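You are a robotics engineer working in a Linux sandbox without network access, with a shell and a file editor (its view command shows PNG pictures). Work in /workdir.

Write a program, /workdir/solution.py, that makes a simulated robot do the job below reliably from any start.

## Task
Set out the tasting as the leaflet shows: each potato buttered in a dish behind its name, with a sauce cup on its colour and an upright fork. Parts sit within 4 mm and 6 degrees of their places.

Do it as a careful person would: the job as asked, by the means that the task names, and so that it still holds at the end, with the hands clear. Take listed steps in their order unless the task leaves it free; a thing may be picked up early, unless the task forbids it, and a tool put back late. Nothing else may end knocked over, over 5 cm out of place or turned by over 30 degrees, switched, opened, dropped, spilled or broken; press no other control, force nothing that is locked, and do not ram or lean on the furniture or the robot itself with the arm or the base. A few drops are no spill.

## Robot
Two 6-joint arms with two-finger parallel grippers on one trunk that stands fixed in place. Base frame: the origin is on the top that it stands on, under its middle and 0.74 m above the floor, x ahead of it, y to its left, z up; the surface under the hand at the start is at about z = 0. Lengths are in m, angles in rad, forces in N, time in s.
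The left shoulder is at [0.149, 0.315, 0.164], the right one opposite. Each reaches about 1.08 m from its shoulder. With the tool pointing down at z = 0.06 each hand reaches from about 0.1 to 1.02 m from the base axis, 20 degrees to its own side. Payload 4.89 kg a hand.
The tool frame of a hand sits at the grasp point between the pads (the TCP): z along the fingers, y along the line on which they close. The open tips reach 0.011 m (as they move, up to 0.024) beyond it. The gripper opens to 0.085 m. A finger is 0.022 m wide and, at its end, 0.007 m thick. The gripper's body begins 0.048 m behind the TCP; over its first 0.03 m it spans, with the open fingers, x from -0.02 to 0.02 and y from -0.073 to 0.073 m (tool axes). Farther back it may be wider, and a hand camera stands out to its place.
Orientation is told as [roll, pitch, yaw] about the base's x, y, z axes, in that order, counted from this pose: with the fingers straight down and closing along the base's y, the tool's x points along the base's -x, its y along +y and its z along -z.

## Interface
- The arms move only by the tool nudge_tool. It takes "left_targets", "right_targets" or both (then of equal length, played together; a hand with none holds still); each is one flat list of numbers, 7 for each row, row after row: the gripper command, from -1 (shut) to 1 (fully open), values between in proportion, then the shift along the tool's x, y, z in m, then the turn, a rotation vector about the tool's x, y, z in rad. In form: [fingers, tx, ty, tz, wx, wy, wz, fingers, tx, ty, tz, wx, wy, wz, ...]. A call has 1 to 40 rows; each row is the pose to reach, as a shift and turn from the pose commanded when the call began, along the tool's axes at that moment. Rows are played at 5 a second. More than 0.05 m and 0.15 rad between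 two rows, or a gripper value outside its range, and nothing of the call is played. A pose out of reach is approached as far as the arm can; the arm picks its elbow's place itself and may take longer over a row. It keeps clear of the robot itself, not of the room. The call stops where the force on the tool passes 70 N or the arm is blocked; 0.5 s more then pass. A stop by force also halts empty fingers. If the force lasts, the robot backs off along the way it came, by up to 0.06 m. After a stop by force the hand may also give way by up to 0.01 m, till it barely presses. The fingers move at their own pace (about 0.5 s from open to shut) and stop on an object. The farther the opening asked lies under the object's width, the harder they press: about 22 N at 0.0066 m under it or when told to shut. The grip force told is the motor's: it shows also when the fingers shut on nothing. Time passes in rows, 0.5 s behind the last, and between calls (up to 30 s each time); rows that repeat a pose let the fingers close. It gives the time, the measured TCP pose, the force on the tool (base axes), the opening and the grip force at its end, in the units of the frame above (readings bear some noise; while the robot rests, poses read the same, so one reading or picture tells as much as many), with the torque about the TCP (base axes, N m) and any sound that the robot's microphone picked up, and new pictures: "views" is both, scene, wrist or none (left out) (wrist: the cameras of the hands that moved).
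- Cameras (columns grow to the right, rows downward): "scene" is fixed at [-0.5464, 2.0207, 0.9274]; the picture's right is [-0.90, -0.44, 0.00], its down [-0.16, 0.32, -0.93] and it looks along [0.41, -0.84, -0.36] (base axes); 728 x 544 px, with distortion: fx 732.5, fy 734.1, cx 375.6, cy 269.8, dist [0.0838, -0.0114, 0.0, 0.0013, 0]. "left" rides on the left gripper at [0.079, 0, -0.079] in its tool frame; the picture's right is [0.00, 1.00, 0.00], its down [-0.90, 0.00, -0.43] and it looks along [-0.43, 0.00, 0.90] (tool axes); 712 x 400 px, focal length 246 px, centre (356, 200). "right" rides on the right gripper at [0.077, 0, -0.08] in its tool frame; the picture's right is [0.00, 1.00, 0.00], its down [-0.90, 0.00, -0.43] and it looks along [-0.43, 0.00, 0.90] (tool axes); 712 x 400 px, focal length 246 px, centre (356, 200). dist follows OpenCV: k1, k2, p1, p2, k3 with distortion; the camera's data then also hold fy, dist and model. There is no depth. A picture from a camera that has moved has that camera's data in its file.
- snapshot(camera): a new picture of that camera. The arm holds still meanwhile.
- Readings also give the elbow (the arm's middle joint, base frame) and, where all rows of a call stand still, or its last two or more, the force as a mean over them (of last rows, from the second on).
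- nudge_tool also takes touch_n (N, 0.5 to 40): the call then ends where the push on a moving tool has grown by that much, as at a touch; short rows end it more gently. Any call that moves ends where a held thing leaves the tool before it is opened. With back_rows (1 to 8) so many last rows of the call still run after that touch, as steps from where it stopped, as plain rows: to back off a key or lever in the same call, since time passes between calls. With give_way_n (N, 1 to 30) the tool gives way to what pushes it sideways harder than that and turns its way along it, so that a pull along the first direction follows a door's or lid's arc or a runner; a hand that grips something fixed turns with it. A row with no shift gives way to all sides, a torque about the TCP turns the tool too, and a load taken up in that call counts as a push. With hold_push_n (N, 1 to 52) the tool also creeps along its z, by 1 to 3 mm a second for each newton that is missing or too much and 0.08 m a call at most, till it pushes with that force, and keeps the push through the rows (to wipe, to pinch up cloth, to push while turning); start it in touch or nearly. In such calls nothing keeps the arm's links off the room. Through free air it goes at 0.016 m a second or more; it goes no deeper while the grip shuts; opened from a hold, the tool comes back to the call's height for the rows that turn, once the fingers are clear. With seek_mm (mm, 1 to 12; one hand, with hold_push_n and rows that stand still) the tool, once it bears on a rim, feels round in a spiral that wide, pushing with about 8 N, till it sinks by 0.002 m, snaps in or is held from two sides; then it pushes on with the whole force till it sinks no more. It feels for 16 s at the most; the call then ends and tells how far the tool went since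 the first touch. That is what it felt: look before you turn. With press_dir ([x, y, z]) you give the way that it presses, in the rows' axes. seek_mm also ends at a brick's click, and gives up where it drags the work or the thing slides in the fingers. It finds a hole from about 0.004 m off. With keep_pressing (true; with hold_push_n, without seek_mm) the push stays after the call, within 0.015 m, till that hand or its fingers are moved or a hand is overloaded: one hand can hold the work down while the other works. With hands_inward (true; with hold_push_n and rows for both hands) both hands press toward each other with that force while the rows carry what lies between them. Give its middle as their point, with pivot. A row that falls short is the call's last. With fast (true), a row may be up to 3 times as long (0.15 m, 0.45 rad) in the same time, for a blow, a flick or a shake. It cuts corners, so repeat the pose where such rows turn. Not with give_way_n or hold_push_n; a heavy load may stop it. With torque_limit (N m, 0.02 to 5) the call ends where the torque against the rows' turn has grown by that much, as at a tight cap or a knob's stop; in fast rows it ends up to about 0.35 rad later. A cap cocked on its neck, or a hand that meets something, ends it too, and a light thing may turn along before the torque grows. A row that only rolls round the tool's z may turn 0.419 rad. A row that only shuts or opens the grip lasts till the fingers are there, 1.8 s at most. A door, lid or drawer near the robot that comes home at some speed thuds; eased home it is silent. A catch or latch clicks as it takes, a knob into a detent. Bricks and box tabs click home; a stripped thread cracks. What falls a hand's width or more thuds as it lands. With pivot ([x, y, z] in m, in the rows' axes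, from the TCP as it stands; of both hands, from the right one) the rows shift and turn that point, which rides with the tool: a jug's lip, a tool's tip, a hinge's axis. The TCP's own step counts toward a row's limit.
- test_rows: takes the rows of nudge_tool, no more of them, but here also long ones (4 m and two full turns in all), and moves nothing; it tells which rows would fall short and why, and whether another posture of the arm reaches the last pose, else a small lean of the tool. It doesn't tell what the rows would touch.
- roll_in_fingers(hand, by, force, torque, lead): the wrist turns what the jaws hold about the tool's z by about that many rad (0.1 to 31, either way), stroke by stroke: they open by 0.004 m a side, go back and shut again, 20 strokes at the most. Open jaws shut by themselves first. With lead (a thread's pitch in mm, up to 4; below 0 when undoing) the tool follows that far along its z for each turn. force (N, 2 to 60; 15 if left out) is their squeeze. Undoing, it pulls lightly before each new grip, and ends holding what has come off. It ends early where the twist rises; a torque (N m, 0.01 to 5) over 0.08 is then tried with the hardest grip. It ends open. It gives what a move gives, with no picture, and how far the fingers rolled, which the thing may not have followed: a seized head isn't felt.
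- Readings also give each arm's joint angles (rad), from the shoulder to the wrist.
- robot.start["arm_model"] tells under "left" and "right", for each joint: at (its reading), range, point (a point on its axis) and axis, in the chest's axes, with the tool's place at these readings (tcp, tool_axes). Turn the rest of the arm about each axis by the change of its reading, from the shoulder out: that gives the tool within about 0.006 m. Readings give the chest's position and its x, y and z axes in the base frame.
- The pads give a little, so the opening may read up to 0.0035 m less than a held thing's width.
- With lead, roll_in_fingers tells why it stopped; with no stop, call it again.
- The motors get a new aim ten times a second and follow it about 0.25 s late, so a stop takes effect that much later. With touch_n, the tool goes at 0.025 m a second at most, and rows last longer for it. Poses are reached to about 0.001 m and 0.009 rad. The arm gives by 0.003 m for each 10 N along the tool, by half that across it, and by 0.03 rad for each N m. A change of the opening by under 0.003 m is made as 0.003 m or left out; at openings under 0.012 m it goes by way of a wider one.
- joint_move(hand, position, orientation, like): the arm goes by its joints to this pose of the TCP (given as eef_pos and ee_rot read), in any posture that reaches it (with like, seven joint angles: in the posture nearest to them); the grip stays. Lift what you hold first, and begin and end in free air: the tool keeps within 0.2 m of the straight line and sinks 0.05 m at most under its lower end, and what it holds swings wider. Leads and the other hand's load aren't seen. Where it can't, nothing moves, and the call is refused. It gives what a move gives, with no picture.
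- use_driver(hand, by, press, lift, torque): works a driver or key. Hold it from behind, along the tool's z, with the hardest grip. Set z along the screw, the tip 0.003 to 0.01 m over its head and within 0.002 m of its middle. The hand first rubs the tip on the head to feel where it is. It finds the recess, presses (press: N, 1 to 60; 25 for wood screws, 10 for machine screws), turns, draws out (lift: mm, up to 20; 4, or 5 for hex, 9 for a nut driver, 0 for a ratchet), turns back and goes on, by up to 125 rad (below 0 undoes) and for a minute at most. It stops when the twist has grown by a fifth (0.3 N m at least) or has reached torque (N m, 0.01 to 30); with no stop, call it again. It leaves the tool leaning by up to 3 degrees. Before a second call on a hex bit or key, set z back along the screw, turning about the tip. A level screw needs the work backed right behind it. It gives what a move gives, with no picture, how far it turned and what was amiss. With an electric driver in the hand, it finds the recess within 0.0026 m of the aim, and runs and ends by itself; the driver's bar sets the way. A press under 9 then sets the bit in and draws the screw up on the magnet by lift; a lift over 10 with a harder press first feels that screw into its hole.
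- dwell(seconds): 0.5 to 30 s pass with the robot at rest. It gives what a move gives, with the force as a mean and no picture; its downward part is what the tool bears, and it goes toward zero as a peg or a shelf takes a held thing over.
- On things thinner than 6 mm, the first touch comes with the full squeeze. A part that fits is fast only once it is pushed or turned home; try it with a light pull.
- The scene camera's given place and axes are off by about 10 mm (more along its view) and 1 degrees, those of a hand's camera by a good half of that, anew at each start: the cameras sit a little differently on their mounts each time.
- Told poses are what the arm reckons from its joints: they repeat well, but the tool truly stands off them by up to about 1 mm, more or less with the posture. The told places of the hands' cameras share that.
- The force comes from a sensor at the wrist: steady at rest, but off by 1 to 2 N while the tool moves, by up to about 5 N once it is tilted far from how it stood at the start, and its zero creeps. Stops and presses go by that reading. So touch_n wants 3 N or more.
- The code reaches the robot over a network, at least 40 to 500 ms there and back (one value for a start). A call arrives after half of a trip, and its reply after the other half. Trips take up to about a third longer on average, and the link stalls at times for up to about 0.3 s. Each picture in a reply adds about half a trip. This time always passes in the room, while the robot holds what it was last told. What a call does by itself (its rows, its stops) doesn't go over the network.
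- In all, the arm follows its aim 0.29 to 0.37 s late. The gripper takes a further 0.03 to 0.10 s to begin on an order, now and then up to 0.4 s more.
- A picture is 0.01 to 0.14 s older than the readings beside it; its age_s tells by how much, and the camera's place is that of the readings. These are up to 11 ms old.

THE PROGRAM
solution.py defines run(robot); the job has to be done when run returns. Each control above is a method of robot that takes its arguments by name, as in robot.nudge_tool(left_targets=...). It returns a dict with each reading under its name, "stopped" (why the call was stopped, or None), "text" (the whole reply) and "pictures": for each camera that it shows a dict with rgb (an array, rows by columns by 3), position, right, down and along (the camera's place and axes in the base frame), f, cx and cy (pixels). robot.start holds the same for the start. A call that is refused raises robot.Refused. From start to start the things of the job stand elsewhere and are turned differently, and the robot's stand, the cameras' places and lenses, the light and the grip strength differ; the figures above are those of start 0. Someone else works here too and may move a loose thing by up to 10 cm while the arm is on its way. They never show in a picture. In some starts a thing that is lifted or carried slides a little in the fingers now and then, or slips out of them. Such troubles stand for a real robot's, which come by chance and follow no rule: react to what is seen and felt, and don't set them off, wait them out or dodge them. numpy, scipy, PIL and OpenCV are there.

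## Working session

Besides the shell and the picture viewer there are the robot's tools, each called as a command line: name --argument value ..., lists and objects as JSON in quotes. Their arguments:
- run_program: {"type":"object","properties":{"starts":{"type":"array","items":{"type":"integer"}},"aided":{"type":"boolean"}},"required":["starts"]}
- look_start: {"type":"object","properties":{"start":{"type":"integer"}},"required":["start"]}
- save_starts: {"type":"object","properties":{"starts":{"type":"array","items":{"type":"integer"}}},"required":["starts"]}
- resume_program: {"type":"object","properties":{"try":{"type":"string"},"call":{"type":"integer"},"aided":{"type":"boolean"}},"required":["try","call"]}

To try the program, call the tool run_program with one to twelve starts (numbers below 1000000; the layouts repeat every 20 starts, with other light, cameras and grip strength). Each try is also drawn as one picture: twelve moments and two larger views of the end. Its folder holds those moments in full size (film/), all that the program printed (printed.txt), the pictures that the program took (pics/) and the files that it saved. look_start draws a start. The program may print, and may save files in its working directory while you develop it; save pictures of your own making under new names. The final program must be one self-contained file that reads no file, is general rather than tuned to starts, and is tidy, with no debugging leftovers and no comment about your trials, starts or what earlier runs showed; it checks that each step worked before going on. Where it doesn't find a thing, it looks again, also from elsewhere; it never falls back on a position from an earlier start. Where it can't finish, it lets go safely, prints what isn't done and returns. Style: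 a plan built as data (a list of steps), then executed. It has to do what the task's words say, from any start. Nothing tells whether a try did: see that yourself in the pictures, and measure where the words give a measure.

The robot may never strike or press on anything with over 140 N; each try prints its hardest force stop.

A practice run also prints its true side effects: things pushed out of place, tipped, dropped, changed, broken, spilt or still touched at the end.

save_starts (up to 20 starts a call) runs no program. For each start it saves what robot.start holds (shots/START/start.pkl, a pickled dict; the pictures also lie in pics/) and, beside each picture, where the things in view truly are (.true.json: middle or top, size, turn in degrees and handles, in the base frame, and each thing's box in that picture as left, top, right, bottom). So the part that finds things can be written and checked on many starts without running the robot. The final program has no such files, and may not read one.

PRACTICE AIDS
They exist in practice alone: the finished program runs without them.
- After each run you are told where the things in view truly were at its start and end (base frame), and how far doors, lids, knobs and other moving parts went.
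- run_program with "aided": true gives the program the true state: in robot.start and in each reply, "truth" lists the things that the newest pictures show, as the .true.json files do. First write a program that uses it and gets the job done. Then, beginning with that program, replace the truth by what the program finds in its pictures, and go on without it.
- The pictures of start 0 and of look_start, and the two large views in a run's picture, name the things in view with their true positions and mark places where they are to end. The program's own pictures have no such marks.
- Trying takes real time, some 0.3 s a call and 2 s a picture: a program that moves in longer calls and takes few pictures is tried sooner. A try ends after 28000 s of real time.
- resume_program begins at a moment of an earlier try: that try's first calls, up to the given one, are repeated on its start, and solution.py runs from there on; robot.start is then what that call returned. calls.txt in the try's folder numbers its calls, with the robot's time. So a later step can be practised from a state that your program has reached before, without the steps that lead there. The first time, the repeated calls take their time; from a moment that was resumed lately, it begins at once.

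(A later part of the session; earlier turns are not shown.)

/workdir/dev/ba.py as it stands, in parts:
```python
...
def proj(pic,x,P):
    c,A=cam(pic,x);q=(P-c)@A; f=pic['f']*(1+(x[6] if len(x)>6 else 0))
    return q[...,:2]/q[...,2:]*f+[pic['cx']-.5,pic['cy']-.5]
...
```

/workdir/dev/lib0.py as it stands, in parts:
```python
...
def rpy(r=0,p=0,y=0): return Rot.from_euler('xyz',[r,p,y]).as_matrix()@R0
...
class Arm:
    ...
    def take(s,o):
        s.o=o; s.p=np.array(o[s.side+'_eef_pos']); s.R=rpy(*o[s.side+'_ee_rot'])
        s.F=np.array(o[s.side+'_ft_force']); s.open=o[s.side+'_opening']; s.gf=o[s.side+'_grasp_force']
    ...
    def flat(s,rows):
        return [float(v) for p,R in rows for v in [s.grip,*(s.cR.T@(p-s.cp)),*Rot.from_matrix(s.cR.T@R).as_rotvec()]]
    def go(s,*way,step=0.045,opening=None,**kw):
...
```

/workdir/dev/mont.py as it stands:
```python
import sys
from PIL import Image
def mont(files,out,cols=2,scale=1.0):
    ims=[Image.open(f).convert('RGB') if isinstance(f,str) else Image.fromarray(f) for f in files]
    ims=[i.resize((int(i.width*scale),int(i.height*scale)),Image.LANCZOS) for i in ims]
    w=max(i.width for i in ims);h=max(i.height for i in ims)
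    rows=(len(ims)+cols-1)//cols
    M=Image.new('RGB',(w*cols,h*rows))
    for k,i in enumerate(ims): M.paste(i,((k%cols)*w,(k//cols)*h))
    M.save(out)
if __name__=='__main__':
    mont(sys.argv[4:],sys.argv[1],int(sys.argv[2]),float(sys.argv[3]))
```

View /workdir/dev/m1.png

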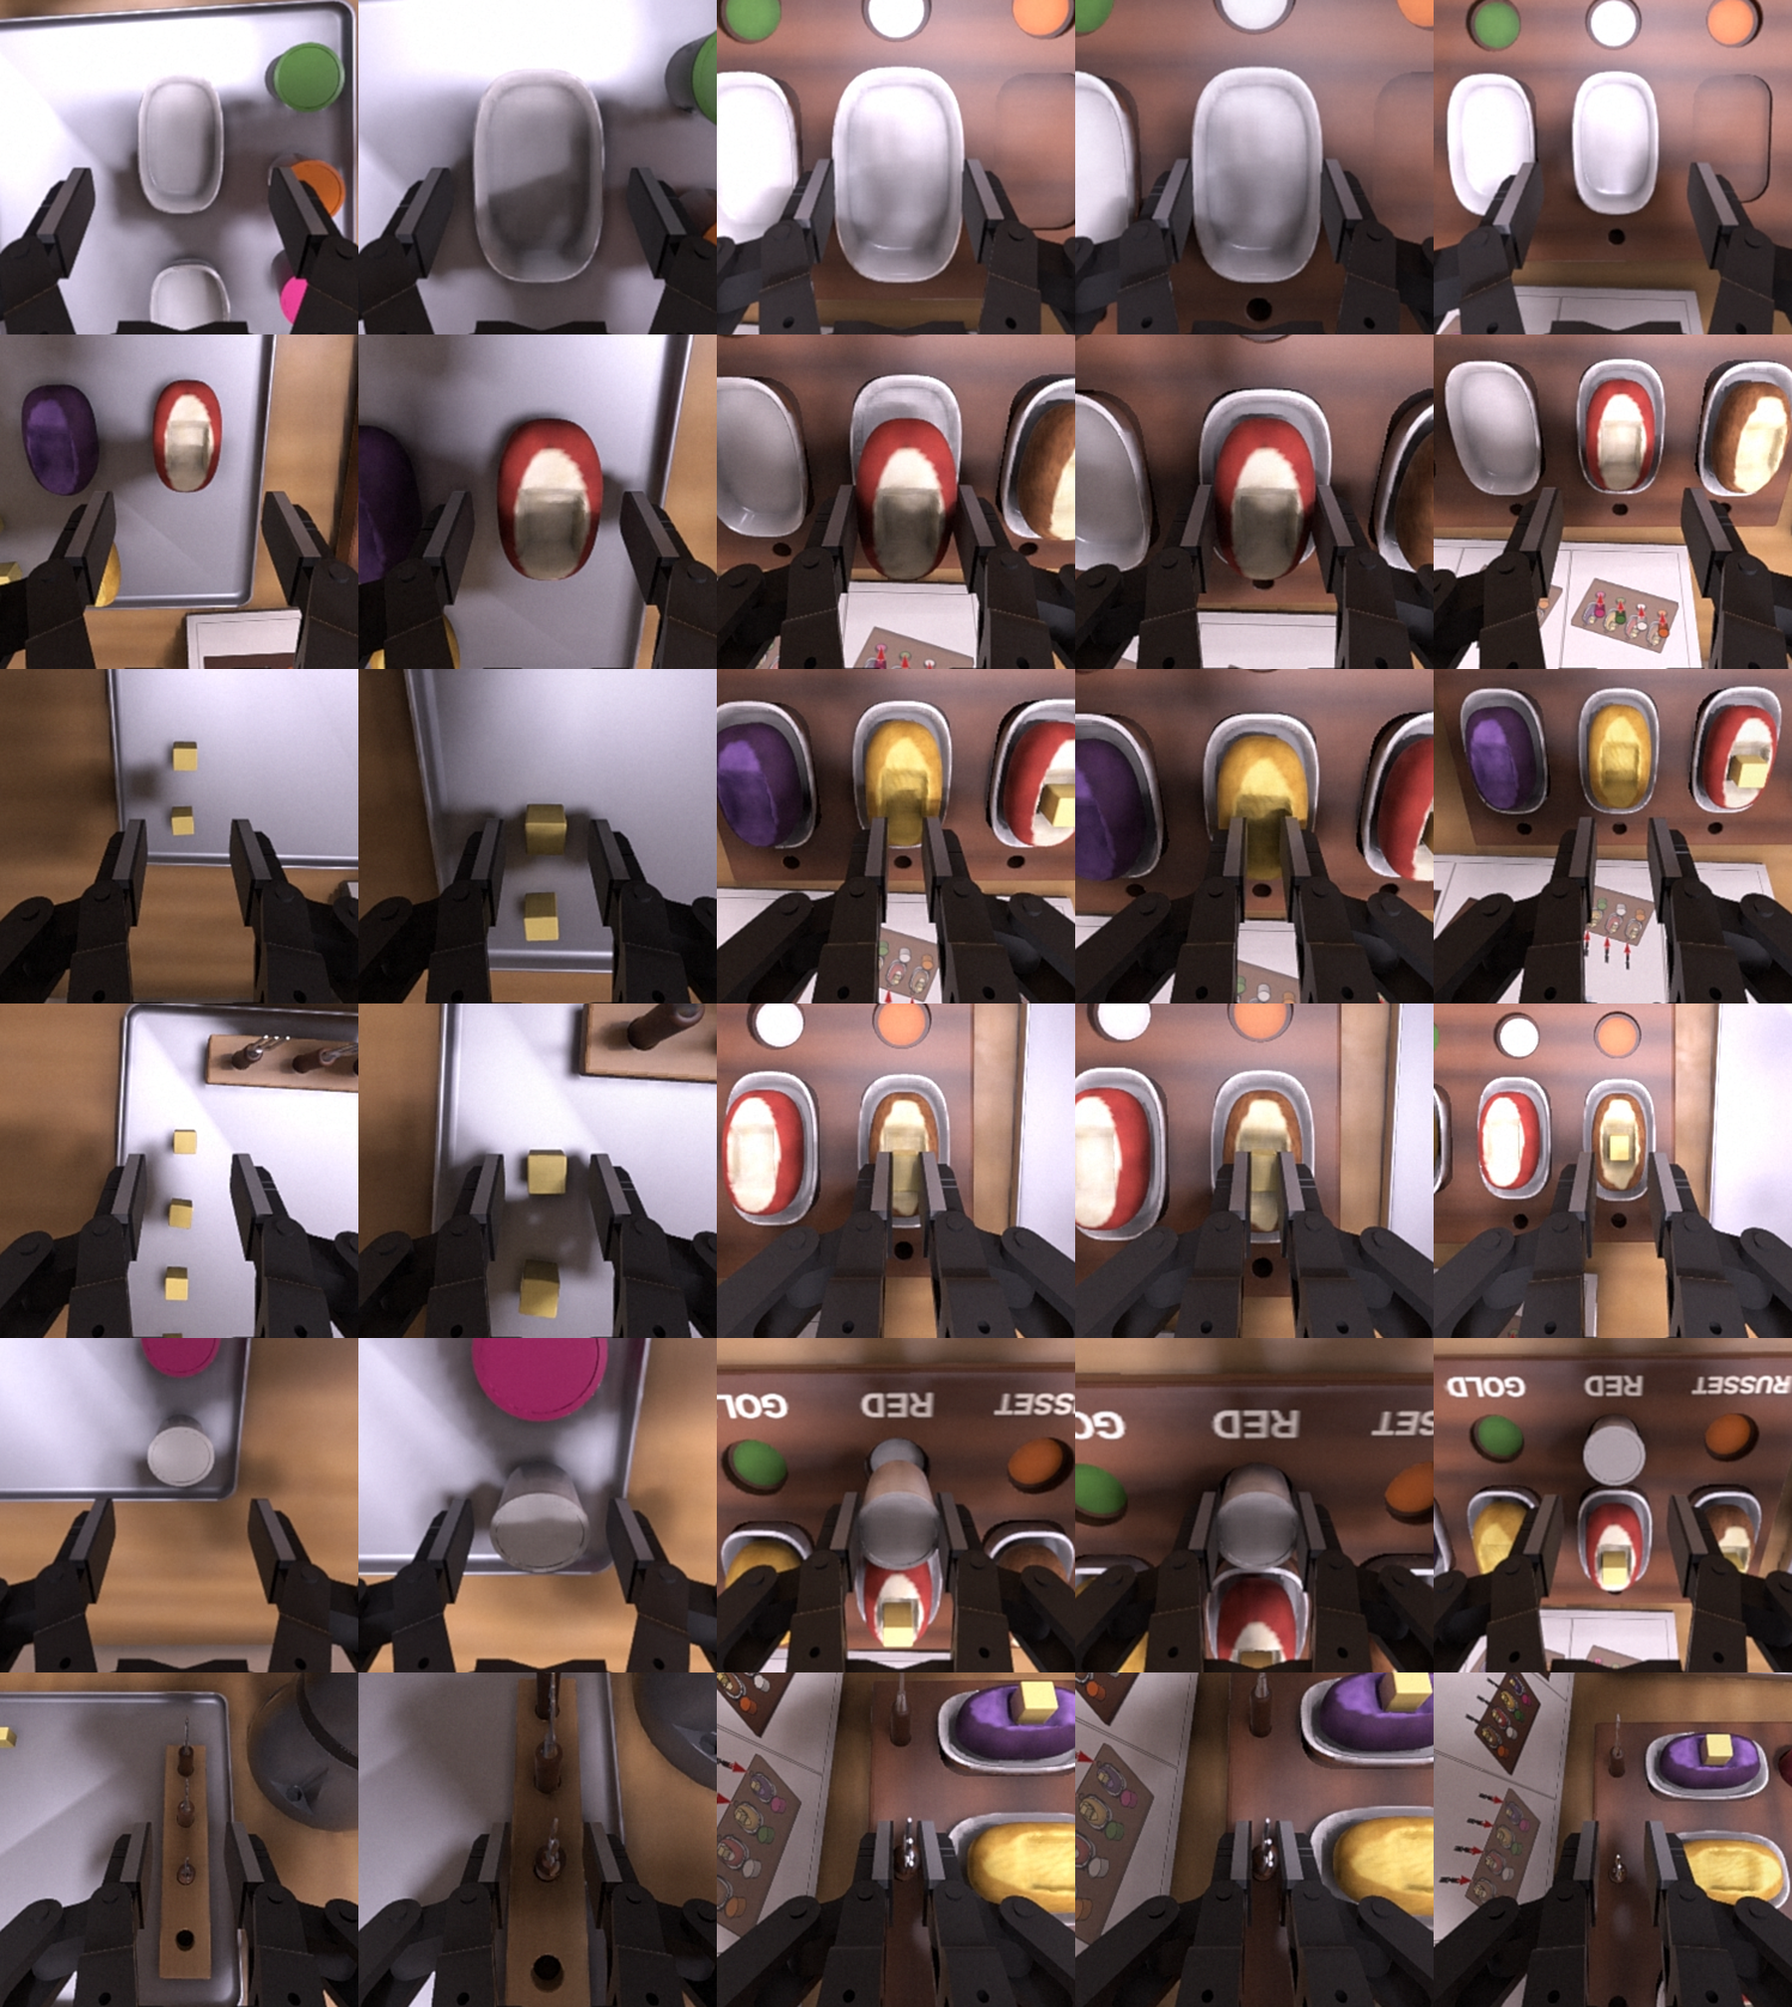

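run_program --starts '[2]' --aided true

```text
start 2: the program ran to its end; ended at 418 s after 285 calls; force stops 0; side effects: tb cup3 broken; picture: runs/006_start2/film.png
truly, at the start (base frame, m): tasting board middle [0.351, 0.015, 0.012], turned -88.0 degrees; oval dish middle [0.263, 0.282, 0.013], turned -88.0 degrees; baked russet potato middle [0.413, -0.283, 0.021], turned 2.0 degrees; butter cube middle [0.257, -0.44, 0.013], turned -89.0 degrees; orange sauce cup middle [0.295, 0.452, 0.021], turned -90.0 degrees; tasting fork middle [0.202, -0.268, 0.055], turned -92.0 degrees; oval dish middle [0.263, 0.372, 0.013], turned -93.0 degrees; baked red potato middle [0.301, -0.278, 0.021], turned -5.0 degrees; butter cube middle [0.313, -0.442, 0.013], turned -96.0 degrees; white sauce cup middle [0.439, 0.452, 0.021], turned -90.0 degrees; tasting fork middle [0.2, -0.312, 0.055], turned -92.0 degrees; oval dish middle [0.399, 0.282, 0.013], turned -91.0 degrees; baked gold potato middle [0.41, -0.365, 0.021], turned 0.0 degrees; butter cube middle [0.369, -0.444, 0.013], turned -91.0 degrees; green sauce cup middle [0.223, 0.452, 0.021], turned -90.0 degrees; tasting fork middle [0.198, -0.356, 0.055], turned -92.0 degrees
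truly, at the end (base frame, m): tasting board middle [0.351, 0.015, 0.012], turned -88.0 degrees; oval dish middle [0.263, 0.282, 0.013], turned -88.0 degrees; baked russet potato middle [0.413, -0.283, 0.021], turned 2.0 degrees; butter cube middle [0.257, -0.44, 0.013], turned -89.0 degrees; orange sauce cup middle [0.295, 0.452, 0.021], turned -90.0 degrees; tasting fork middle [0.202, -0.268, 0.055], turned -92.0 degrees; oval dish middle [0.263, 0.372, 0.013], turned -93.0 degrees; baked red potato middle [0.271, -0.277, 0.021], turned -5.0 degrees; butter cube middle [0.313, -0.442, 0.013], turned -96.0 degrees; white sauce cup middle [0.439, 0.452, 0.021], turned -90.0 degrees; tasting fork middle [0.2, -0.312, 0.055], turned -92.0 degrees; oval dish middle [0.399, 0.282, 0.013], turned -91.0 degrees; baked gold potato middle [0.409, -0.365, 0.021], turned -2.0 degrees; butter cube middle [0.369, -0.444, 0.013], turned -91.0 degrees; green sauce cup middle [0.223, 0.452, 0.021], turned -90.0 degrees; tasting fork middle [0.198, -0.356, 0.055], turned -92.0 degrees
```

```bash
cd /workdir; cat runs/006_start2/out.txt
```

```text
== b0
20->20.0/0.1 16.5->16.8/0.0 | up 16.8/0.1 [([0.017, 0.017, 0.017], [0.004, 0.021])]
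20->20.0/0.1 16.5->16.8/0.2 | up 16.8/0.0 [([0.017, 0.017, 0.017], [0.004, 0.021])]
19.5->18.9/0.0 16->16.8/2.1 | up 16.8/2.1 [([0.017, 0.017, 0.017], [0.006, 0.023])]
19.5->19.6/0.0 16->16.4/3.1 | up 16.4/2.6 [([0.017, 0.017, 0.017], [0.006, 0.023])]
19.5->19.2/0.0 16->16.8/0.6 | up 16.8/1.0 [([0.017, 0.017, 0.017], [0.006, 0.023])]
== b1
19->18.9/0.0 15.5->13.7/27.2 | up 15.6/0.1 [([0.017, 0.017, 0.017], [0.004, 0.021])]
19->18.5/0.0 15.5->15.6/0.1 | up 15.6/0.2 [([0.017, 0.017, 0.017], [0.004, 0.021])]
19->18.5/0.1 15.5->15.6/0.1 | up 15.6/0.1 [([0.017, 0.017, 0.017], [0.004, 0.021])]
19->18.5/0.0 15.5->15.6/0.2 | up 15.6/0.0 [([0.017, 0.017, 0.017], [0.004, 0.021])]
== b2
19.5->19.6/0.1 16->16.4/2.3 | up 16.4/2.3 [([0.017, 0.017, 0.017], [0.006, 0.023])]
19.5->19.2/0.1 16->16.8/0.8 | up 16.8/1.5 [([0.017, 0.017, 0.017], [0.006, 0.023])]
18.5->18.9/0.1 15->16.4/4.6 | up 16.4/4.4 [([0.017, 0.017, 0.017], [0.006, 0.023])]
18.5->19.2/0.0 15->14.8/0.1! | up 14.8/0.0 [([0.017, 0.017, 0.017], [0.004, 0.021])]
18.5->18.9/0.1 15->14.8/0.0 | up 14.8/0.1 [([0.017, 0.017, 0.017], [0.004, 0.021])]
== b3
20->19.6/0.0 16.5->16.8/0.8 16->16.8/0.0 15.5->17.2/0.2! 15->14.4/0.0 | up 14.4/0.1 []
18->18.5/0.0 14.5->14.4/0.1 | up 14.4/0.0 []
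18->18.5/0.0 14->14.4/0.0 | up 14.4/0.1 []
== p0
46.5->46.4/0.1 43->43.6/0.2 | up 43.2/0.0 [([0.076, 0.044, 0.035], [0.004, 0.039])]
45.5->45.6/0.1 42->43.2/1.2! | up 43.2/0.8 [([0.076, 0.044, 0.035], [0.006, 0.041])]
45->45.2/0.1 41->40.0/26.5 | up 42.0/2.7 [([0.076, 0.044, 0.035], [0.004, 0.039])]
45->44.9/0.0 41->42.0/2.8 | up 42.0/3.1 [([0.076, 0.044, 0.035], [0.005, 0.04])]
44->43.9/0.0 40->41.6/4.9 | up 41.6/5.0 [([0.076, 0.044, 0.035], [0.005, 0.04])]
== p1
46.5->46.4/0.0 43->43.2/0.0 | up 43.2/0.2 []
45.5->45.2/0.1 42->42.4/0.0 | up 42.4/0.0 []
45->45.2/0.0 41->41.2/0.0 | up 41.2/0.1 []
45->45.2/0.1 41->41.2/0.1 | up 41.2/0.0 []
44->44.5/0.1 40->40.4/0.1 | up 40.4/0.0 []
== p2
46.5->46.4/0.1 43->43.2/0.0 | up 43.2/0.2 [([0.077, 0.044, 0.035], [0.004, 0.039])]
45.5->45.2/0.1 42->42.8/1.2 | up 42.4/0.1 [([0.077, 0.044, 0.035], [0.004, 0.039])]
45->44.9/0.0 41->42.0/3.3 | up 42.0/3.2 [([0.077, 0.044, 0.035], [0.006, 0.041])]
45->44.9/0.0 41->41.6/3.1 | up 41.6/3.0 [([0.077, 0.044, 0.035], [0.006, 0.041])]
44->44.5/0.1 40->40.8/1.5! | up 40.8/1.9 [([0.077, 0.044, 0.035], [0.005, 0.04])]
== c1
43.5->43.2/0.0 40->40.8/0.7 | up 40.8/1.3 [([0.041, 0.041, 0.034], [0.006, 0.04])]
43.5->43.6/0.0 40->40.8/0.2 | up 40.8/0.7 [([0.041, 0.041, 0.034], [0.006, 0.04])]
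42.5->42.8/0.0 39->40.4/3.4 | up 40.4/3.7 [([0.041, 0.041, 0.034], [0.006, 0.04])]
42.5->42.8/0.1 39->40.4/3.2 | up 40.4/2.9 [([0.041, 0.041, 0.034], [0.005, 0.04])]
== c3
42->41.6/0.0 38->40.0/5.6 | up 40.0/5.3 []
42->42.4/0.0 38->41.2/0.1 | up 38.4/0.1 []
42->42.4/0.1 38->38.4/0.0 | up 38.4/0.0 []
== c0
43->43.2/0.1 39.5->40.8/2.6 | up 40.8/1.8 [([0.041, 0.041, 0.034], [0.006, 0.04])]
43->43.2/0.0 39.5->40.0/5.7 | up 40.0/5.3 [([0.041, 0.041, 0.034], [0.006, 0.04])]
42->42.0/0.1 37->40.0/8.5 | up 40.0/8.1 [([0.041, 0.041, 0.034], [0.006, 0.04])]
42->41.6/0.0 37->39.6/9.8 | up 39.6/8.7 [([0.041, 0.041, 0.034], [0.006, 0.04])]
```

```bash
cd /workdir; cat > dev/e5.py <<'E'
import builtins
_f=open('out.txt','w')
def print(*a): pass
def say(*a,**k): builtins.print(*a,file=_f,flush=True,**k)
def tip(o): return 0.011+np.sqrt(0.057**2-(o/2-0.0055)**2)-0.0434
def run(robot):
    L=Arm(robot,'left'); R=Arm(robot,'right')
    def rows(A,rr,show=True):
        t=A.o['clock']
        o=robot.nudge_tool(**{A.side+'_targets':[v for s,dz in rr for v in (s/85*2-1,0,0,dz/1000,0,0,0)]}); A.take(o)
        A.cp=A.cp+A.cR[:,2]*rr[-1][1]/1000
        if show: say(f'{A.open*1000:.1f}/{A.gf}/{o["clock"]-t:.1f}{"!" if o["stopped"] else ""}',end=' ')
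    def at(A,xy,yaw,z,w,tilt=0):
        Q=rpy(0,tilt,np.radians(yaw)); p=np.array([*xy,z])-Q[:,2]*tip(w)
        A.go(([*A.cp[:2],max(A.cp[2],p[2]+.06)],None),(p+[0,0,.06],Q),opening=w+0.012); A.go((p,Q),step=0.02)
    L.go(([0.42,0.35,0.3],rpy(0,0,0)))
    R.go(([0.42,-0.35,0.3],rpy(0,0,0)))
    say('free grip-only')
    for k in range(25): rows(R,[(20,0)],0); rows(R,[(16,0)])
    say('\nfree moving')
    for k in range(25): rows(R,[(20,-1.5)],0); rows(R,[(16,1.5)])
    at(L,(0.399,0.282),-1,0.011,0.058)
    say('\ndish grip-only')
    for k in range(5): rows(L,[(60,0)],0); rows(L,[(56,0)])
    say('\ndish moving')
    for k in range(5): rows(L,[(60,-1.5)],0); rows(L,[(56,1.5)]); rows(L,[(56,0)])
    at(R,(0.413,-0.283),2,0.016,0.044)
    say('\npot grip-only')
    for k in range(30): rows(R,[(45,0)],0); rows(R,[(41,0)])
    say('\npot moving')
    for k in range(30): rows(R,[(45,0),(45,1)],0); rows(R,[(41,-1)])
    for A in(L,R): A.go((A.cp,None),opening=0.07); A.go((A.cp+[0,0,.1],None))
E
cat dev/lib0.py dev/e5.py > solution.py
```

```text
(no output)
```

run_program --starts '[2]' --aided true

```text
start 2: the program ran to its end; ended at 388 s after 255 calls; force stops 0; side effects: none; picture: runs/007_start2/film.png
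truly, at the start (base frame, m): tasting board middle [0.351, 0.015, 0.012], turned -88.0 degrees; oval dish middle [0.263, 0.282, 0.013], turned -88.0 degrees; baked russet potato middle [0.413, -0.283, 0.021], turned 2.0 degrees; butter cube middle [0.257, -0.44, 0.013], turned -89.0 degrees; orange sauce cup middle [0.295, 0.452, 0.021], turned -90.0 degrees; tasting fork middle [0.202, -0.268, 0.055], turned -92.0 degrees; oval dish middle [0.263, 0.372, 0.013], turned -93.0 degrees; baked red potato middle [0.301, -0.278, 0.021], turned -5.0 degrees; butter cube middle [0.313, -0.442, 0.013], turned -96.0 degrees; white sauce cup middle [0.439, 0.452, 0.021], turned -90.0 degrees; tasting fork middle [0.2, -0.312, 0.055], turned -92.0 degrees; oval dish middle [0.399, 0.282, 0.013], turned -91.0 degrees; baked gold potato middle [0.41, -0.365, 0.021], turned 0.0 degrees; butter cube middle [0.369, -0.444, 0.013], turned -91.0 degrees; green sauce cup middle [0.223, 0.452, 0.021], turned -90.0 degrees; tasting fork middle [0.198, -0.356, 0.055], turned -92.0 degrees
truly, at the end (base frame, m): tasting board middle [0.351, 0.015, 0.012], turned -88.0 degrees; oval dish middle [0.263, 0.282, 0.013], turned -88.0 degrees; baked russet potato middle [0.408, -0.283, 0.021], turned 8.0 degrees; butter cube middle [0.257, -0.44, 0.013], turned -89.0 degrees; orange sauce cup middle [0.295, 0.452, 0.021], turned -90.0 degrees; tasting fork middle [0.202, -0.268, 0.055], turned -92.0 degrees; oval dish middle [0.263, 0.372, 0.013], turned -93.0 degrees; baked red potato middle [0.301, -0.278, 0.021], turned -5.0 degrees; butter cube middle [0.313, -0.442, 0.013], turned -96.0 degrees; white sauce cup middle [0.439, 0.452, 0.021], turned -90.0 degrees; tasting fork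 middle [0.2, -0.312, 0.055], turned -92.0 degrees; oval dish middle [0.4, 0.282, 0.013], turned -91.0 degrees; baked gold potato middle [0.41, -0.365, 0.021], turned 0.0 degrees; butter cube middle [0.369, -0.444, 0.013], turned -91.0 degrees; green sauce cup middle [0.223, 0.452, 0.021], turned -90.0 degrees; tasting fork middle [0.198, -0.356, 0.055], turned -92.0 degrees
```

```bash
cd /workdir; cat runs/007_start2/out.txt
```

```text
free grip-only
16.4/0.1/1.3 16.4/0.0/1.1 16.4/0.0/1.3 16.4/0.1/1.1 16.4/0.1/1.3 16.4/0.1/1.4 16.4/0.0/1.4 16.4/0.1/1.3 16.4/0.1/1.1 16.4/0.1/1.1 16.4/0.0/1.1 16.4/0.0/1.3 16.4/0.0/1.4 16.4/0.1/1.3 16.4/0.1/1.3 16.4/0.0/1.3 16.4/0.1/1.3 16.4/0.0/1.1 16.4/0.0/1.3 16.4/0.1/1.4 16.4/0.1/1.3 16.4/0.1/1.3 16.4/0.1/1.5 16.4/0.0/1.4 16.4/0.0/1.3 
free moving
16.4/0.1/1.1 16.4/0.1/1.8 16.4/0.1/1.8 16.4/0.1/1.8 16.4/0.0/1.8 16.4/0.1/1.8 16.4/0.2/1.8 16.4/0.2/1.8 16.4/0.1/1.7 16.4/0.0/1.7 16.4/0.0/1.8 16.4/0.1/1.8 16.4/0.1/1.8 16.4/0.0/1.8 16.4/0.0/1.8 16.4/0.1/1.8 16.4/0.0/1.1 16.4/0.1/1.1 16.4/0.1/1.1 16.4/0.1/1.7 16.4/0.0/1.8 16.4/0.1/1.8 16.4/0.0/1.1 16.4/0.1/1.1 16.4/0.1/1.7 
dish grip-only
57.6/20.3/1.1 57.6/20.4/1.7 57.6/16.5/1.1 57.6/20.6/1.8 57.6/20.3/1.1 
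dish moving
57.6/16.9/1.1 57.6/19.4/1.1 57.6/20.4/1.1 57.6/20.2/1.2 57.6/19.9/1.8 57.6/20.8/1.1 57.6/16.6/1.1 57.6/20.5/1.1 57.6/17.3/1.1 57.6/20.2/1.1 
pot grip-only
42.4/2.8/2.3! 42.4/3.1/1.8 42.4/3.1/1.8 42.4/2.7/1.1 42.4/4.0/1.1 42.4/3.6/1.1 42.4/3.4/1.1 42.4/3.3/1.7 42.4/3.7/1.8 42.4/2.9/1.8 42.4/3.4/1.7 42.4/3.5/1.8 42.4/3.4/1.1 42.4/2.8/1.7 42.4/3.4/1.8 42.4/3.2/1.1 42.4/3.8/1.1 42.4/3.0/1.7 42.4/3.4/1.1 42.4/2.5/1.1 42.4/3.2/1.8 42.4/3.3/1.8 42.4/3.4/1.8 42.4/3.2/1.1 42.4/3.7/1.1 42.4/3.4/1.7 42.0/3.5/1.1 42.0/3.3/1.7 42.0/3.5/1.1 42.0/3.6/1.7 
pot moving
42.0/3.0/1.2 42.0/3.3/1.8 43.2/0.0/2.1! 41.6/5.5/1.1 42.4/1.8/1.7! 43.2/0.0/1.7! 43.2/0.0/1.7! 41.6/4.1/1.1 42.0/2.2/1.7! 42.0/2.2/1.8 43.2/0.1/1.8! 42.0/2.3/1.7! 41.6/3.0/1.8 42.0/1.7/1.7! 41.6/2.3/1.7 41.6/0.9/1.7! 41.6/1.2/1.8! 42.8/0.1/1.7! 43.2/0.1/1.8! 41.6/0.4/1.7! 39.3/24.0/1.2 41.6/1.4/1.7! 42.8/0.0/1.7! 42.0/0.9/1.7! 42.8/0.1/1.7! 42.8/0.2/1.7! 42.8/0.0/2.0! 41.2/4.8/1.8 42.0/1.5/1.7! 41.6/1.4/1.8 
```

```bash
cd /workdir; cat > dev/e6.py <<'E'
import builtins
_f=open('out.txt','w')
def print(*a): pass
def say(*a,**k): builtins.print(*a,file=_f,flush=True,**k)
def tip(o): return 0.011+np.sqrt(0.057**2-(o/2-0.0055)**2)-0.0434
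def run(robot):
    L=Arm(robot,'left'); R=Arm(robot,'right'); rng=np.random.default_rng(0)
    T=robot.start['truth']
    def both(pl,pr,ol,orr):
        a={}
        for A,p,s in((L,pl,ol),(R,pr,orr)):
            A.grip=s/85*2-1; rows=[(A.cp,A.cR)]+([(A.cp,A.cR),p] if p else []); a[A.side+'_targets']=A.flat(rows); A.cp,A.cR=rows[-1]
        o=robot.nudge_tool(**a); L.take(o); R.take(o)
        return [f'{A.open*1000:.1f}/{A.gf}{"!" if o["stopped"] and A.side in o["stopped"] else ""}' for A in(L,R)]
    def pose(xy,z,w,tilt,n=0):
        t=min(L.o['truth'],key=lambda t:np.linalg.norm(np.array(t['centre'][:2])-xy[:2]))
        yaw=(t['yaw']+45)%90-45
        Q=rpy(0,tilt,np.radians(yaw+n*rng.uniform(-2,2))); return np.array([*(t['centre'][:2]+n*rng.uniform(-.0007,.0007,2)),z])-Q[:,2]*(tip(w)-0.007),Q
    L.go(([0.42,0.35,0.3],rpy(0,0,0)))
    R.go(([0.42,-0.35,0.3],rpy(0,0,0)))
    cups=[t['centre'] for t in T if t['name'] in('orange sauce cup','white sauce cup')]
    bs=[t['centre'] for t in T if 'butter' in t['name']][-2:]
    for c,b,sl,sr in((cups[0],bs[0],(40.2,37.1),(16.1,16.1)),(cups[1],bs[1],(39.7,39.7),(16.8,13.7))):
        for A,(p,Q),w in((L,pose(c,0.036,.041,.3),.055),(R,pose(b,0.019,.017,.2),.03)):
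            A.go(([*A.cp[:2],max(A.cp[2],p[2]+.06)],None),(p+[0,0,.06],Q),opening=w); A.go((p,Q),step=0.02)
        out=[]
        for k in range(18):
            both(pose(c,0.036,.041,.3,1),pose(b,0.019,.017,.2,1),44.5,20.5)
            a=both(None,None,sl[0],sr[0]); d=both(None,None,sl[1],sr[1]); out.append((a[0]+'>'+d[0],a[1]+'>'+d[1]))
        say('cup',sl,*[o[0] for o in out]); say('butter',sr,*[o[1] for o in out])
        both(None,None,55,30)
    for A in(L,R): A.go((A.cp+[0,0,.1],None))
E
cat dev/lib0.py dev/e6.py > solution.py
```

```text
(no output)
```

run_program --starts '[1,3,4]' --aided true

```text
start 1: the program ran to its end; ended at 164 s after 122 calls; force stops 0; side effects: none; picture: runs/008_start1/film.png
truly, at the start (base frame, m): tasting board middle [0.348, 0.024, 0.012], turned -87.0 degrees; oval dish middle [0.263, 0.282, 0.013], turned -88.0 degrees; baked russet potato middle [0.442, -0.282, 0.021], turned 2.0 degrees; butter cube middle [0.288, -0.44, 0.013], turned -89.0 degrees; orange sauce cup middle [0.295, 0.452, 0.021], turned -90.0 degrees; tasting fork middle [0.23, -0.269, 0.055], turned -92.0 degrees; oval dish middle [0.263, 0.372, 0.013], turned -93.0 degrees; baked red potato middle [0.33, -0.278, 0.021], turned -5.0 degrees; butter cube middle [0.344, -0.442, 0.013], turned -96.0 degrees; white sauce cup middle [0.439, 0.452, 0.021], turned -90.0 degrees; tasting fork middle [0.229, -0.313, 0.055], turned -92.0 degrees; oval dish middle [0.399, 0.282, 0.013], turned -91.0 degrees; baked gold potato middle [0.44, -0.363, 0.021], turned 0.0 degrees; butter cube middle [0.4, -0.443, 0.013], turned -91.0 degrees; green sauce cup middle [0.223, 0.452, 0.021], turned -90.0 degrees; tasting fork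 middle [0.228, -0.357, 0.055], turned -92.0 degrees
truly, at the end (base frame, m): tasting board middle [0.348, 0.024, 0.012], turned -87.0 degrees; oval dish middle [0.263, 0.282, 0.013], turned -88.0 degrees; baked russet potato middle [0.442, -0.282, 0.021], turned 2.0 degrees; butter cube middle [0.288, -0.44, 0.013], turned -89.0 degrees; orange sauce cup middle [0.293, 0.447, 0.021], turned -89.0 degrees; tasting fork middle [0.23, -0.269, 0.055], turned -92.0 degrees; oval dish middle [0.263, 0.372, 0.013], turned -93.0 degrees; baked red potato middle [0.33, -0.278, 0.021], turned -5.0 degrees; butter cube middle [0.346, -0.431, 0.013], turned -92.0 degrees; white sauce cup middle [0.439, 0.446, 0.021], turned -89.0 degrees; tasting fork middle [0.229, -0.313, 0.055], turned -92.0 degrees; oval dish middle [0.399, 0.282, 0.013], turned -91.0 degrees; baked gold potato middle [0.44, -0.363, 0.021], turned 0.0 degrees; butter cube middle [0.4, -0.438, 0.013], turned -91.0 degrees; green sauce cup middle [0.223, 0.452, 0.021], turned -90.0 degrees; tasting fork middle [0.228, -0.357, 0.055], turned -92.0 degrees

start 3: the program ran to its end; ended at 174 s after 122 calls; force stops 0; side effects: none; picture: runs/008_start3/film.png
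truly, at the start (base frame, m): tasting board middle [0.331, 0.03, 0.012], turned -91.0 degrees; oval dish middle [0.285, 0.315, 0.013], turned -81.0 degrees; baked russet potato middle [0.422, -0.264, 0.021], turned 2.0 degrees; butter cube middle [0.266, -0.42, 0.013], turned -89.0 degrees; orange sauce cup middle [0.295, 0.487, 0.021], turned -83.0 degrees; tasting fork middle [0.21, -0.249, 0.055], turned -92.0 degrees; oval dish middle [0.274, 0.404, 0.013], turned -86.0 degrees; baked red potato middle [0.31, -0.259, 0.021], turned -5.0 degrees; butter cube middle [0.322, -0.423, 0.013], turned -96.0 degrees; white sauce cup middle [0.438, 0.506, 0.021], turned -83.0 degrees; tasting fork middle [0.209, -0.293, 0.055], turned -92.0 degrees; oval dish middle [0.42, 0.332, 0.013], turned -84.0 degrees; baked gold potato middle [0.419, -0.346, 0.021], turned 0.0 degrees; butter cube middle [0.378, -0.425, 0.013], turned -91.0 degrees; green sauce cup middle [0.224, 0.478, 0.021], turned -83.0 degrees; tasting fork middle [0.207, -0.337, 0.055], turned -92.0 degrees
truly, at the end (base frame, m): tasting board middle [0.331, 0.03, 0.012], turned -91.0 degrees; oval dish middle [0.285, 0.315, 0.013], turned -81.0 degrees; baked russet potato middle [0.422, -0.264, 0.021], turned 2.0 degrees; butter cube middle [0.266, -0.42, 0.013], turned -89.0 degrees; orange sauce cup middle [0.294, 0.488, 0.021], turned -83.0 degrees; oval dish middle [0.274, 0.404, 0.013], turned -86.0 degrees; baked red potato middle [0.31, -0.259, 0.021], turned -5.0 degrees; butter cube middle [0.322, -0.42, 0.013], turned -93.0 degrees; white sauce cup middle [0.438, 0.504, 0.021], turned -83.0 degrees; oval dish middle [0.42, 0.332, 0.013], turned -84.0 degrees; baked gold potato middle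 [0.419, -0.346, 0.021], turned 0.0 degrees; butter cube middle [0.377, -0.416, 0.013], turned -91.0 degrees; green sauce cup middle [0.224, 0.478, 0.021], turned -83.0 degrees; oval dish middle [0.409, 0.421, 0.013], turned -81.0 degrees; baked purple potato middle [0.307, -0.341, 0.021], turned -7.0 degrees; butter cube middle [0.434, -0.427, 0.013], turned -87.0 degrees

start 4: the program ran to its end; ended at 196 s after 122 calls; force stops 0; side effects: none; picture: runs/008_start4/film.png
truly, at the start (base frame, m): tasting board middle [0.322, 0.109, 0.012], turned -90.0 degrees; oval dish middle [0.267, 0.423, 0.013], turned -93.0 degrees; baked russet potato middle [0.404, -0.177, 0.021], turned 4.0 degrees; butter cube middle [0.256, -0.34, 0.013], turned -87.0 degrees; orange sauce cup middle [0.314, 0.589, 0.021], turned -95.0 degrees; tasting fork middle [0.192, -0.172, 0.055], turned -90.0 degrees; oval dish middle [0.275, 0.512, 0.013], turned -98.0 degrees; baked red potato middle [0.292, -0.177, 0.021], turned -3.0 degrees; butter cube middle [0.312, -0.34, 0.013], turned -94.0 degrees; white sauce cup middle [0.457, 0.577, 0.021], turned -95.0 degrees; tasting fork middle [0.192, -0.216, 0.055], turned -90.0 degrees; oval dish middle [0.403, 0.411, 0.013], turned -96.0 degrees; baked gold potato middle [0.405, -0.259, 0.021], turned 2.0 degrees; butter cube middle [0.368, -0.34, 0.013], turned -89.0 degrees; green sauce cup middle [0.242, 0.595, 0.021], turned -95.0 degrees; tasting fork middle [0.193, -0.26, 0.055], turned -90.0 degrees
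truly, at the end (base frame, m): tasting board middle [0.322, 0.109, 0.012], turned -90.0 degrees; oval dish middle [0.267, 0.423, 0.013], turned -93.0 degrees; baked russet potato middle [0.404, -0.177, 0.021], turned 4.0 degrees; butter cube middle [0.256, -0.34, 0.013], turned -87.0 degrees; orange sauce cup middle [0.313, 0.583, 0.021], turned -95.0 degrees; tasting fork middle [0.192, -0.172, 0.055], turned -90.0 degrees; baked red potato middle [0.292, -0.177, 0.021], turned -3.0 degrees; butter cube middle [0.311, -0.343, 0.013], turned -88.0 degrees; white sauce cup middle [0.457, 0.585, 0.021], turned -95.0 degrees; tasting fork middle [0.192, -0.216, 0.055], turned -90.0 degrees; oval dish middle [0.403, 0.411, 0.013], turned -96.0 degrees; baked gold potato middle [0.405, -0.259, 0.021], turned 2.0 degrees; butter cube middle [0.367, -0.335, 0.013], turned -86.0 degrees; tasting fork middle [0.193, -0.26, 0.055], turned -90.0 degrees; oval dish middle [0.41, 0.501, 0.013], turned -93.0 degrees; baked purple potato middle [0.293, -0.259, 0.021], turned -5.0 degrees
```

```bash
cd /workdir; cat runs/008_start*/out.txt
```

```text
cup (40.2, 37.1) 40.8/1.0>40.0/8.1 40.8/1.3>40.0/8.9 41.3/0.1>40.0/7.3 40.8/1.6>40.0/9.5 41.3/0.5>40.0/6.8 40.8/1.6>40.0/10.0 41.3/0.1>40.0/7.4 40.8/1.5>40.0/8.6 40.8/1.7>40.0/9.8 41.3/0.7>40.0/6.9 40.8/1.5>40.0/9.9 41.3/0.3>40.0/6.8 40.8/1.4>40.0/9.1 41.3/0.5>40.0/7.9 40.8/1.5>40.0/9.6 41.3/1.0>40.0/7.3 40.8/1.3>40.0/9.6 41.3/0.7>40.0/6.8
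butter (16.1, 16.1) 16.8/1.9>16.8/1.7 16.8/0.5>16.8/0.7 16.8/2.3>16.8/1.6 16.8/0.8>16.8/0.4 16.4/2.1>16.4/1.6 16.8/0.1>16.8/0.8 16.8/2.0>16.8/2.1 16.8/0.5>16.8/0.3 16.8/1.8>16.8/1.4 16.8/1.0>16.8/1.1 16.8/1.9>16.8/2.2 16.8/1.1>16.8/0.2 16.4/2.0>16.4/2.4 16.8/0.3>16.8/0.6 16.4/2.4>16.4/1.8 16.8/0.8>16.8/1.0 16.4/1.5>16.4/1.9 16.8/1.0>16.8/0.5
cup (39.7, 39.7) 40.4/5.2>40.4/4.8 40.8/1.7>40.8/1.8 40.0/0.0!>40.0/0.1 40.0/0.2>40.0/0.0 40.0/0.1>40.0/0.0 40.0/0.1>40.0/0.0 40.0/0.1>40.0/0.0 40.0/0.1>40.0/0.1 40.0/0.1>40.0/0.0 40.0/0.0>40.0/0.1 40.0/0.0>40.0/0.0 40.0/0.1>40.0/0.0 40.0/0.1>40.0/0.0 40.0/0.0>40.0/0.0 40.0/0.0>40.0/0.0 40.0/0.0>40.0/0.0 40.0/0.1>40.0/0.1 40.0/0.0>40.0/0.1
butter (16.8, 13.7) 16.8/0.9>15.9/9.9 17.2/0.1>15.9/7.9 16.8/1.0>15.9/11.0 17.2/0.0>15.9/8.1 16.8/0.9>15.9/10.0 17.2/0.0>15.9/8.9 16.8/1.2>15.9/8.8 16.8/0.9>15.9/8.8 16.8/1.3>15.9/9.2 16.8/1.0>15.9/9.4 16.8/0.8>15.9/9.3 16.8/0.7>15.9/9.0 16.8/1.0>15.9/8.9 16.8/1.1>15.9/9.2 16.8/0.7>15.9/9.4 16.8/1.0>15.9/8.9 16.8/0.5>15.9/9.3 16.8/0.4>15.9/8.7
cup (40.2, 37.1) 40.9/0.8>39.9/9.3 41.3/0.1>39.9/7.0 40.9/1.8>39.9/9.9 41.3/0.6>39.9/7.0 40.9/1.5>39.9/9.7 41.3/0.9>39.9/8.1 40.9/0.9>39.9/9.6 41.3/0.6>39.9/7.1 40.9/1.4>39.9/7.2 40.9/1.2>39.9/9.6 41.3/0.3>39.9/7.4 40.9/1.7>39.9/9.3 41.3/1.0>39.9/8.0 40.9/1.5>39.9/9.7 41.3/0.6>39.9/8.6 40.9/1.2>39.9/10.1 41.3/0.6>39.9/7.4 40.9/1.2>39.9/9.5
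butter (16.1, 16.1) 16.8/0.7>16.8/0.8 16.5/2.4>16.5/1.8 16.8/1.1>16.8/0.5 16.5/2.0>16.5/1.7 16.8/1.4>16.8/1.4 16.5/1.8>16.5/2.1 16.8/1.1>16.8/0.8 16.5/2.4>16.5/2.3 16.8/0.4>16.8/0.5 16.5/2.2>16.5/2.2 16.8/0.3>16.8/0.7 16.5/2.4>16.5/2.2 16.8/0.9>16.8/0.8 16.5/2.1>16.5/1.8 16.8/0.7>16.8/0.5 16.5/2.2>16.5/1.6 16.8/0.5>16.8/1.0 16.5/1.7>16.5/2.4
cup (39.7, 39.7) 40.9/2.0>40.9/1.4 40.9/2.5>40.9/2.5 40.9/1.2>40.9/1.3 40.9/2.1>40.9/2.2 41.9/0.1!>39.6/0.4 40.3/0.1>40.3/0.1 40.3/0.0>40.3/0.0 40.3/0.1>40.3/0.1 40.3/0.2>40.3/0.1 40.3/0.0>40.3/0.2 40.3/0.1>40.3/0.0 40.3/0.0>40.3/0.0 40.3/0.1>40.3/0.0 40.3/0.0>40.3/0.1 40.3/0.1>40.3/0.1 39.6/0.2>39.6/0.3 39.6/0.2>39.6/0.0 39.6/0.2>39.6/0.0
butter (16.8, 13.7) 16.8/0.6>15.8/8.5 16.8/1.0>15.8/8.5 16.8/0.7>15.8/7.8 16.8/1.1>15.8/7.8 16.8/0.8>15.8/8.7 16.8/1.0>15.8/8.4 16.8/0.8>15.8/7.6 16.8/0.9>15.8/8.5 16.8/0.7>15.8/8.2 16.8/1.3>15.8/7.9 16.8/1.3>15.8/8.2 16.8/0.5>15.8/8.1 16.8/1.0>15.8/8.5 16.8/1.0>15.8/8.5 16.8/1.1>15.8/8.8 16.8/1.1>15.8/7.8 16.8/0.9>15.8/7.8 16.8/0.8>15.8/8.0
cup (40.2, 37.1) 41.3/0.8>40.5/7.8 41.3/1.2>40.5/8.1 41.3/0.5>40.5/8.2 41.3/0.8>40.5/7.8 41.3/0.6>40.5/8.2 41.3/1.0>40.5/7.9 41.3/1.1>40.5/7.3 41.3/1.2>40.5/7.4 41.3/1.2>40.5/7.7 41.3/0.8>40.5/8.0 41.3/1.3>40.5/7.7 41.3/0.7>40.5/7.8 40.8/0.9!>40.5/8.2 41.3/1.3>40.5/6.4 41.3/1.0>40.5/7.8 41.3/1.0>40.5/8.1 41.3/1.3>40.5/7.9 40.8/1.2>40.5/7.9
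butter (16.1, 16.1) 16.7/0.9>16.7/0.6 16.5/1.7>16.5/1.5 16.7/1.1>16.7/0.8 16.7/1.7>16.7/1.4 16.7/0.8>16.7/1.1 16.7/1.6>16.7/1.2 16.7/0.7>16.7/0.2 16.7/1.3>16.7/1.0 16.7/1.1>16.7/0.6 16.7/1.5>16.7/1.6 16.7/1.4>16.7/0.6 16.7/0.9>16.7/1.0 15.9/0.1!>15.9/0.2 15.9/0.1>15.9/0.1 15.9/0.1>15.9/0.0 15.9/0.3>15.9/0.0 15.9/0.1>15.9/0.1 15.9/0.0>15.9/0.1
cup (39.7, 39.7) 40.8/1.5!>40.8/1.8 40.8/1.5>40.8/2.5 40.8/2.6>40.8/2.0 40.8/2.0>40.8/2.4 40.8/2.2>40.8/2.0 40.8/1.9>40.8/1.9 40.8/2.1>40.8/2.3 40.8/1.7>40.8/2.1 40.8/2.0>40.8/2.0 40.8/2.5>40.8/2.6 40.8/2.4>40.8/2.1 40.8/2.0>40.8/2.1 40.8/2.5>40.8/2.5 40.8/2.5>40.8/2.2 40.8/2.3>40.8/2.0 40.8/1.9>40.8/2.1 40.8/2.5>40.8/1.8 40.8/2.6>40.8/2.4
butter (16.8, 13.7) 16.7/0.1>15.9/6.7 16.7/0.7>15.9/6.1 16.7/0.7>15.9/6.4 16.7/0.2>15.9/5.9 16.7/0.4>15.9/5.7 16.7/0.4>15.9/6.2 16.7/0.7>15.9/6.4 16.7/0.8>15.9/6.7 16.7/0.0>15.9/6.0 16.7/0.2>15.9/6.9 16.7/0.7>15.9/5.9 16.7/0.7>15.9/6.7 16.7/0.7>15.9/6.3 16.7/0.1>15.9/5.8 16.7/1.0>15.9/6.3 16.7/0.3>15.9/5.9 16.7/0.6>15.9/6.3 16.7/0.4>15.9/6.0
```

```bash
cd /workdir; cat > dev/t2.py <<'E'
from ba import *
from mont import mont
C=pickle.load(open('dev/cal0.pkl','rb'))
L={l['tag']:l for l in pickle.load(open('runs/005_start2/log.pkl','rb'))}
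L4=pickle.load(open('runs/004_start2/log.pkl','rb'))
L3=pickle.load(open('runs/003_start0/log.pkl','rb'))
def plane(l,o,e1,e2,run='004_start2',res=0.00025,n=240,gain=1.0):
    a,b=np.meshgrid(np.arange(-n,n+1)*res,np.arange(-n,n+1)*res,indexing='ij')
    P=np.array(o)-a[...,None]*np.array(e1)-b[...,None]*np.array(e2)
    uv=proj(l['pic'],C[run,l['side']],P).astype(np.float32)
    m=np.clip(cv2.remap(l['pic']['rgb'],uv[...,0],uv[...,1],cv2.INTER_CUBIC)*gain,0,255).astype(np.uint8)
    for k in range(0,2*n+1,int(round(0.01/res))): m[k,::5]=(0,255,0);m[::5,k]=(0,255,0)
    m[n,::2]=(0,255,255);m[::2,n]=(0,255,255)
    return m
def top(l,o,yaw,**k): y=np.radians(yaw); return plane(l,o,[np.cos(y),np.sin(y),0],[-np.sin(y),np.cos(y),0],**k)
f=[l for l in L3 if l['tag']=='forks'][0]
ims=[top(L['dish2 after'],[0.3735,0.058,0.037],2),top(L['butter0 after'],[0.372,0.142,0.042],2),top(L['cup2 after'],[0.293,-0.029,0.05],0),top(L['fork3 over'],[0.199,-0.334,0.024],-2,res=0.0005,gain=1.5),
 plane(f,[0.195,-0.301,0.06],[0,0,1],[-0.05,1,0],run='004_start0',gain=1.8),plane(L4[0],[0.2015,-0.268,0.06],[0,0,1],[1,0,0],gain=1.5),plane(L['fork3 after'],[0.449,-0.023,0.06],[0,0,1],[1,0,0],gain=1.8),
 plane(L3[2],[0.451,0.488,0.024],[0,0,1],[0.83,-0.55,0],run='004_start0',gain=1.4)]
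mont(ims,'dev/m1.png',4,1)
E
rm dev/m1.png; python3 dev/t2.py; python3 - <<'E'
import json,glob
S={}
for f in glob.glob('/workdir/shots/*/pics/000_scene.true.json'):
    T=json.load(open(f))['things']
    for t in T: S.setdefault(t['name'],set()).add((tuple(t['size']),tuple(t['foot_top_z'])))
    print(f.split('/')[3],[(t['centre'][:2],t['yaw']) for t in T if 'fork' in t['name']][-1:],[(t['centre'][:2]) for t in T if 'green' in t['name']],[(t['centre'][:2]) for t in T if 'butter' in t['name']][:1],[(t['centre'][:2]) for t in T if 'red' in t['name']])
for k,v in S.items(): print(k,v)
E
```

```text
3 [([0.207, -0.337], -92.0)] [[0.224, 0.478]] [[0.266, -0.42]] [[0.31, -0.259]]
8 [([0.22, -0.352], -90.0)] [[0.25, 0.5]] [[0.283, -0.433]] [[0.321, -0.27]]
5 [([0.221, -0.364], -93.0)] [[0.223, 0.452]] [[0.28, -0.448]] [[0.325, -0.287]]
17 [([0.198, -0.341], -88.0)] [[0.239, 0.471]] [[0.264, -0.42]] [[0.295, -0.256]]
9 [] [] [[0.377, -0.473]] [[0.302, -0.311]]
2 [([0.198, -0.356], -92.0)] [[0.223, 0.452]] [[0.257, -0.44]] [[0.301, -0.278]]
11 [([0.206, -0.334], -91.0)] [] [[0.268, -0.416]] [[0.308, -0.254]]
13 [([0.196, -0.319], -92.0)] [[0.23, 0.481]] [[0.257, -0.402]] [[0.298, -0.24]]
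6 [([0.208, -0.334], -92.0)] [[0.256, 0.508]] [[0.38, -0.421]] [[0.311, -0.256]]
14 [([0.211, -0.357], -92.0)] [[0.224, 0.5]] [[0.271, -0.441]] []
19 [([0.225, -0.345], -96.0)] [[0.223, 0.452]] [[0.279, -0.432]] [[0.333, -0.274]]
7 [([0.202, -0.326], -86.0)] [[0.223, 0.452]] [[0.27, -0.402]] [[0.296, -0.237]]
0 [([0.198, -0.345], -87.0)] [[0.235, 0.475]] [[0.265, -0.422]] [[0.293, -0.257]]
10 [([0.194, -0.321], -98.0)] [[0.249, 0.5]] [[0.245, -0.41]] [[0.304, -0.254]]
18 [([0.218, -0.248], -92.0)] [[0.22, 0.592]] [[0.277, -0.331]] [[0.321, -0.17]]
15 [([0.202, -0.377], -84.0)] [[0.231, 0.498]] [[0.274, -0.451]] [[0.292, -0.285]]
12 [([0.199, -0.362], -91.0)] [[0.223, 0.452]] [[0.261, -0.444]] [[0.301, -0.282]]
16 [([0.212, -0.307], -90.0)] [[0.223, 0.502]] [[0.387, -0.389]] []
4 [([0.193, -0.26], -90.0)] [[0.242, 0.595]] [[0.256, -0.34]] [[0.292, -0.177]]
1 [([0.228, -0.357], -92.0)] [[0.223, 0.452]] [[0.288, -0.44]] [[0.33, -0.278]]
tasting board {((0.35, 0.235, 0.024), (0.0, 0.024))}
oval dish {((0.058, 0.097, 0.017), (0.004, 0.021))}
baked russet potato {((0.076, 0.044, 0.035), (0.004, 0.039))}
butter cube {((0.017, 0.017, 0.017), (0.004, 0.021))}
orange sauce cup {((0.041, 0.041, 0.034), (0.004, 0.038))}
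tasting fork {((0.013, 0.012, 0.094), (0.008, 0.102))}
baked red potato {((0.076, 0.044, 0.035), (0.004, 0.039))}
white sauce cup {((0.041, 0.041, 0.034), (0.004, 0.038))}
baked gold potato {((0.077, 0.044, 0.035), (0.004, 0.039))}
green sauce cup {((0.041, 0.041, 0.034), (0.004, 0.038))}
baked purple potato {((0.077, 0.044, 0.035), (0.004, 0.039))}
pink sauce cup {((0.041, 0.041, 0.034), (0.004, 0.038))}
dish pan {((0.27, 0.32, 0.014), (0.0, 0.014))}
potato pan {((0.27, 0.32, 0.014), (0.0, 0.014))}
```

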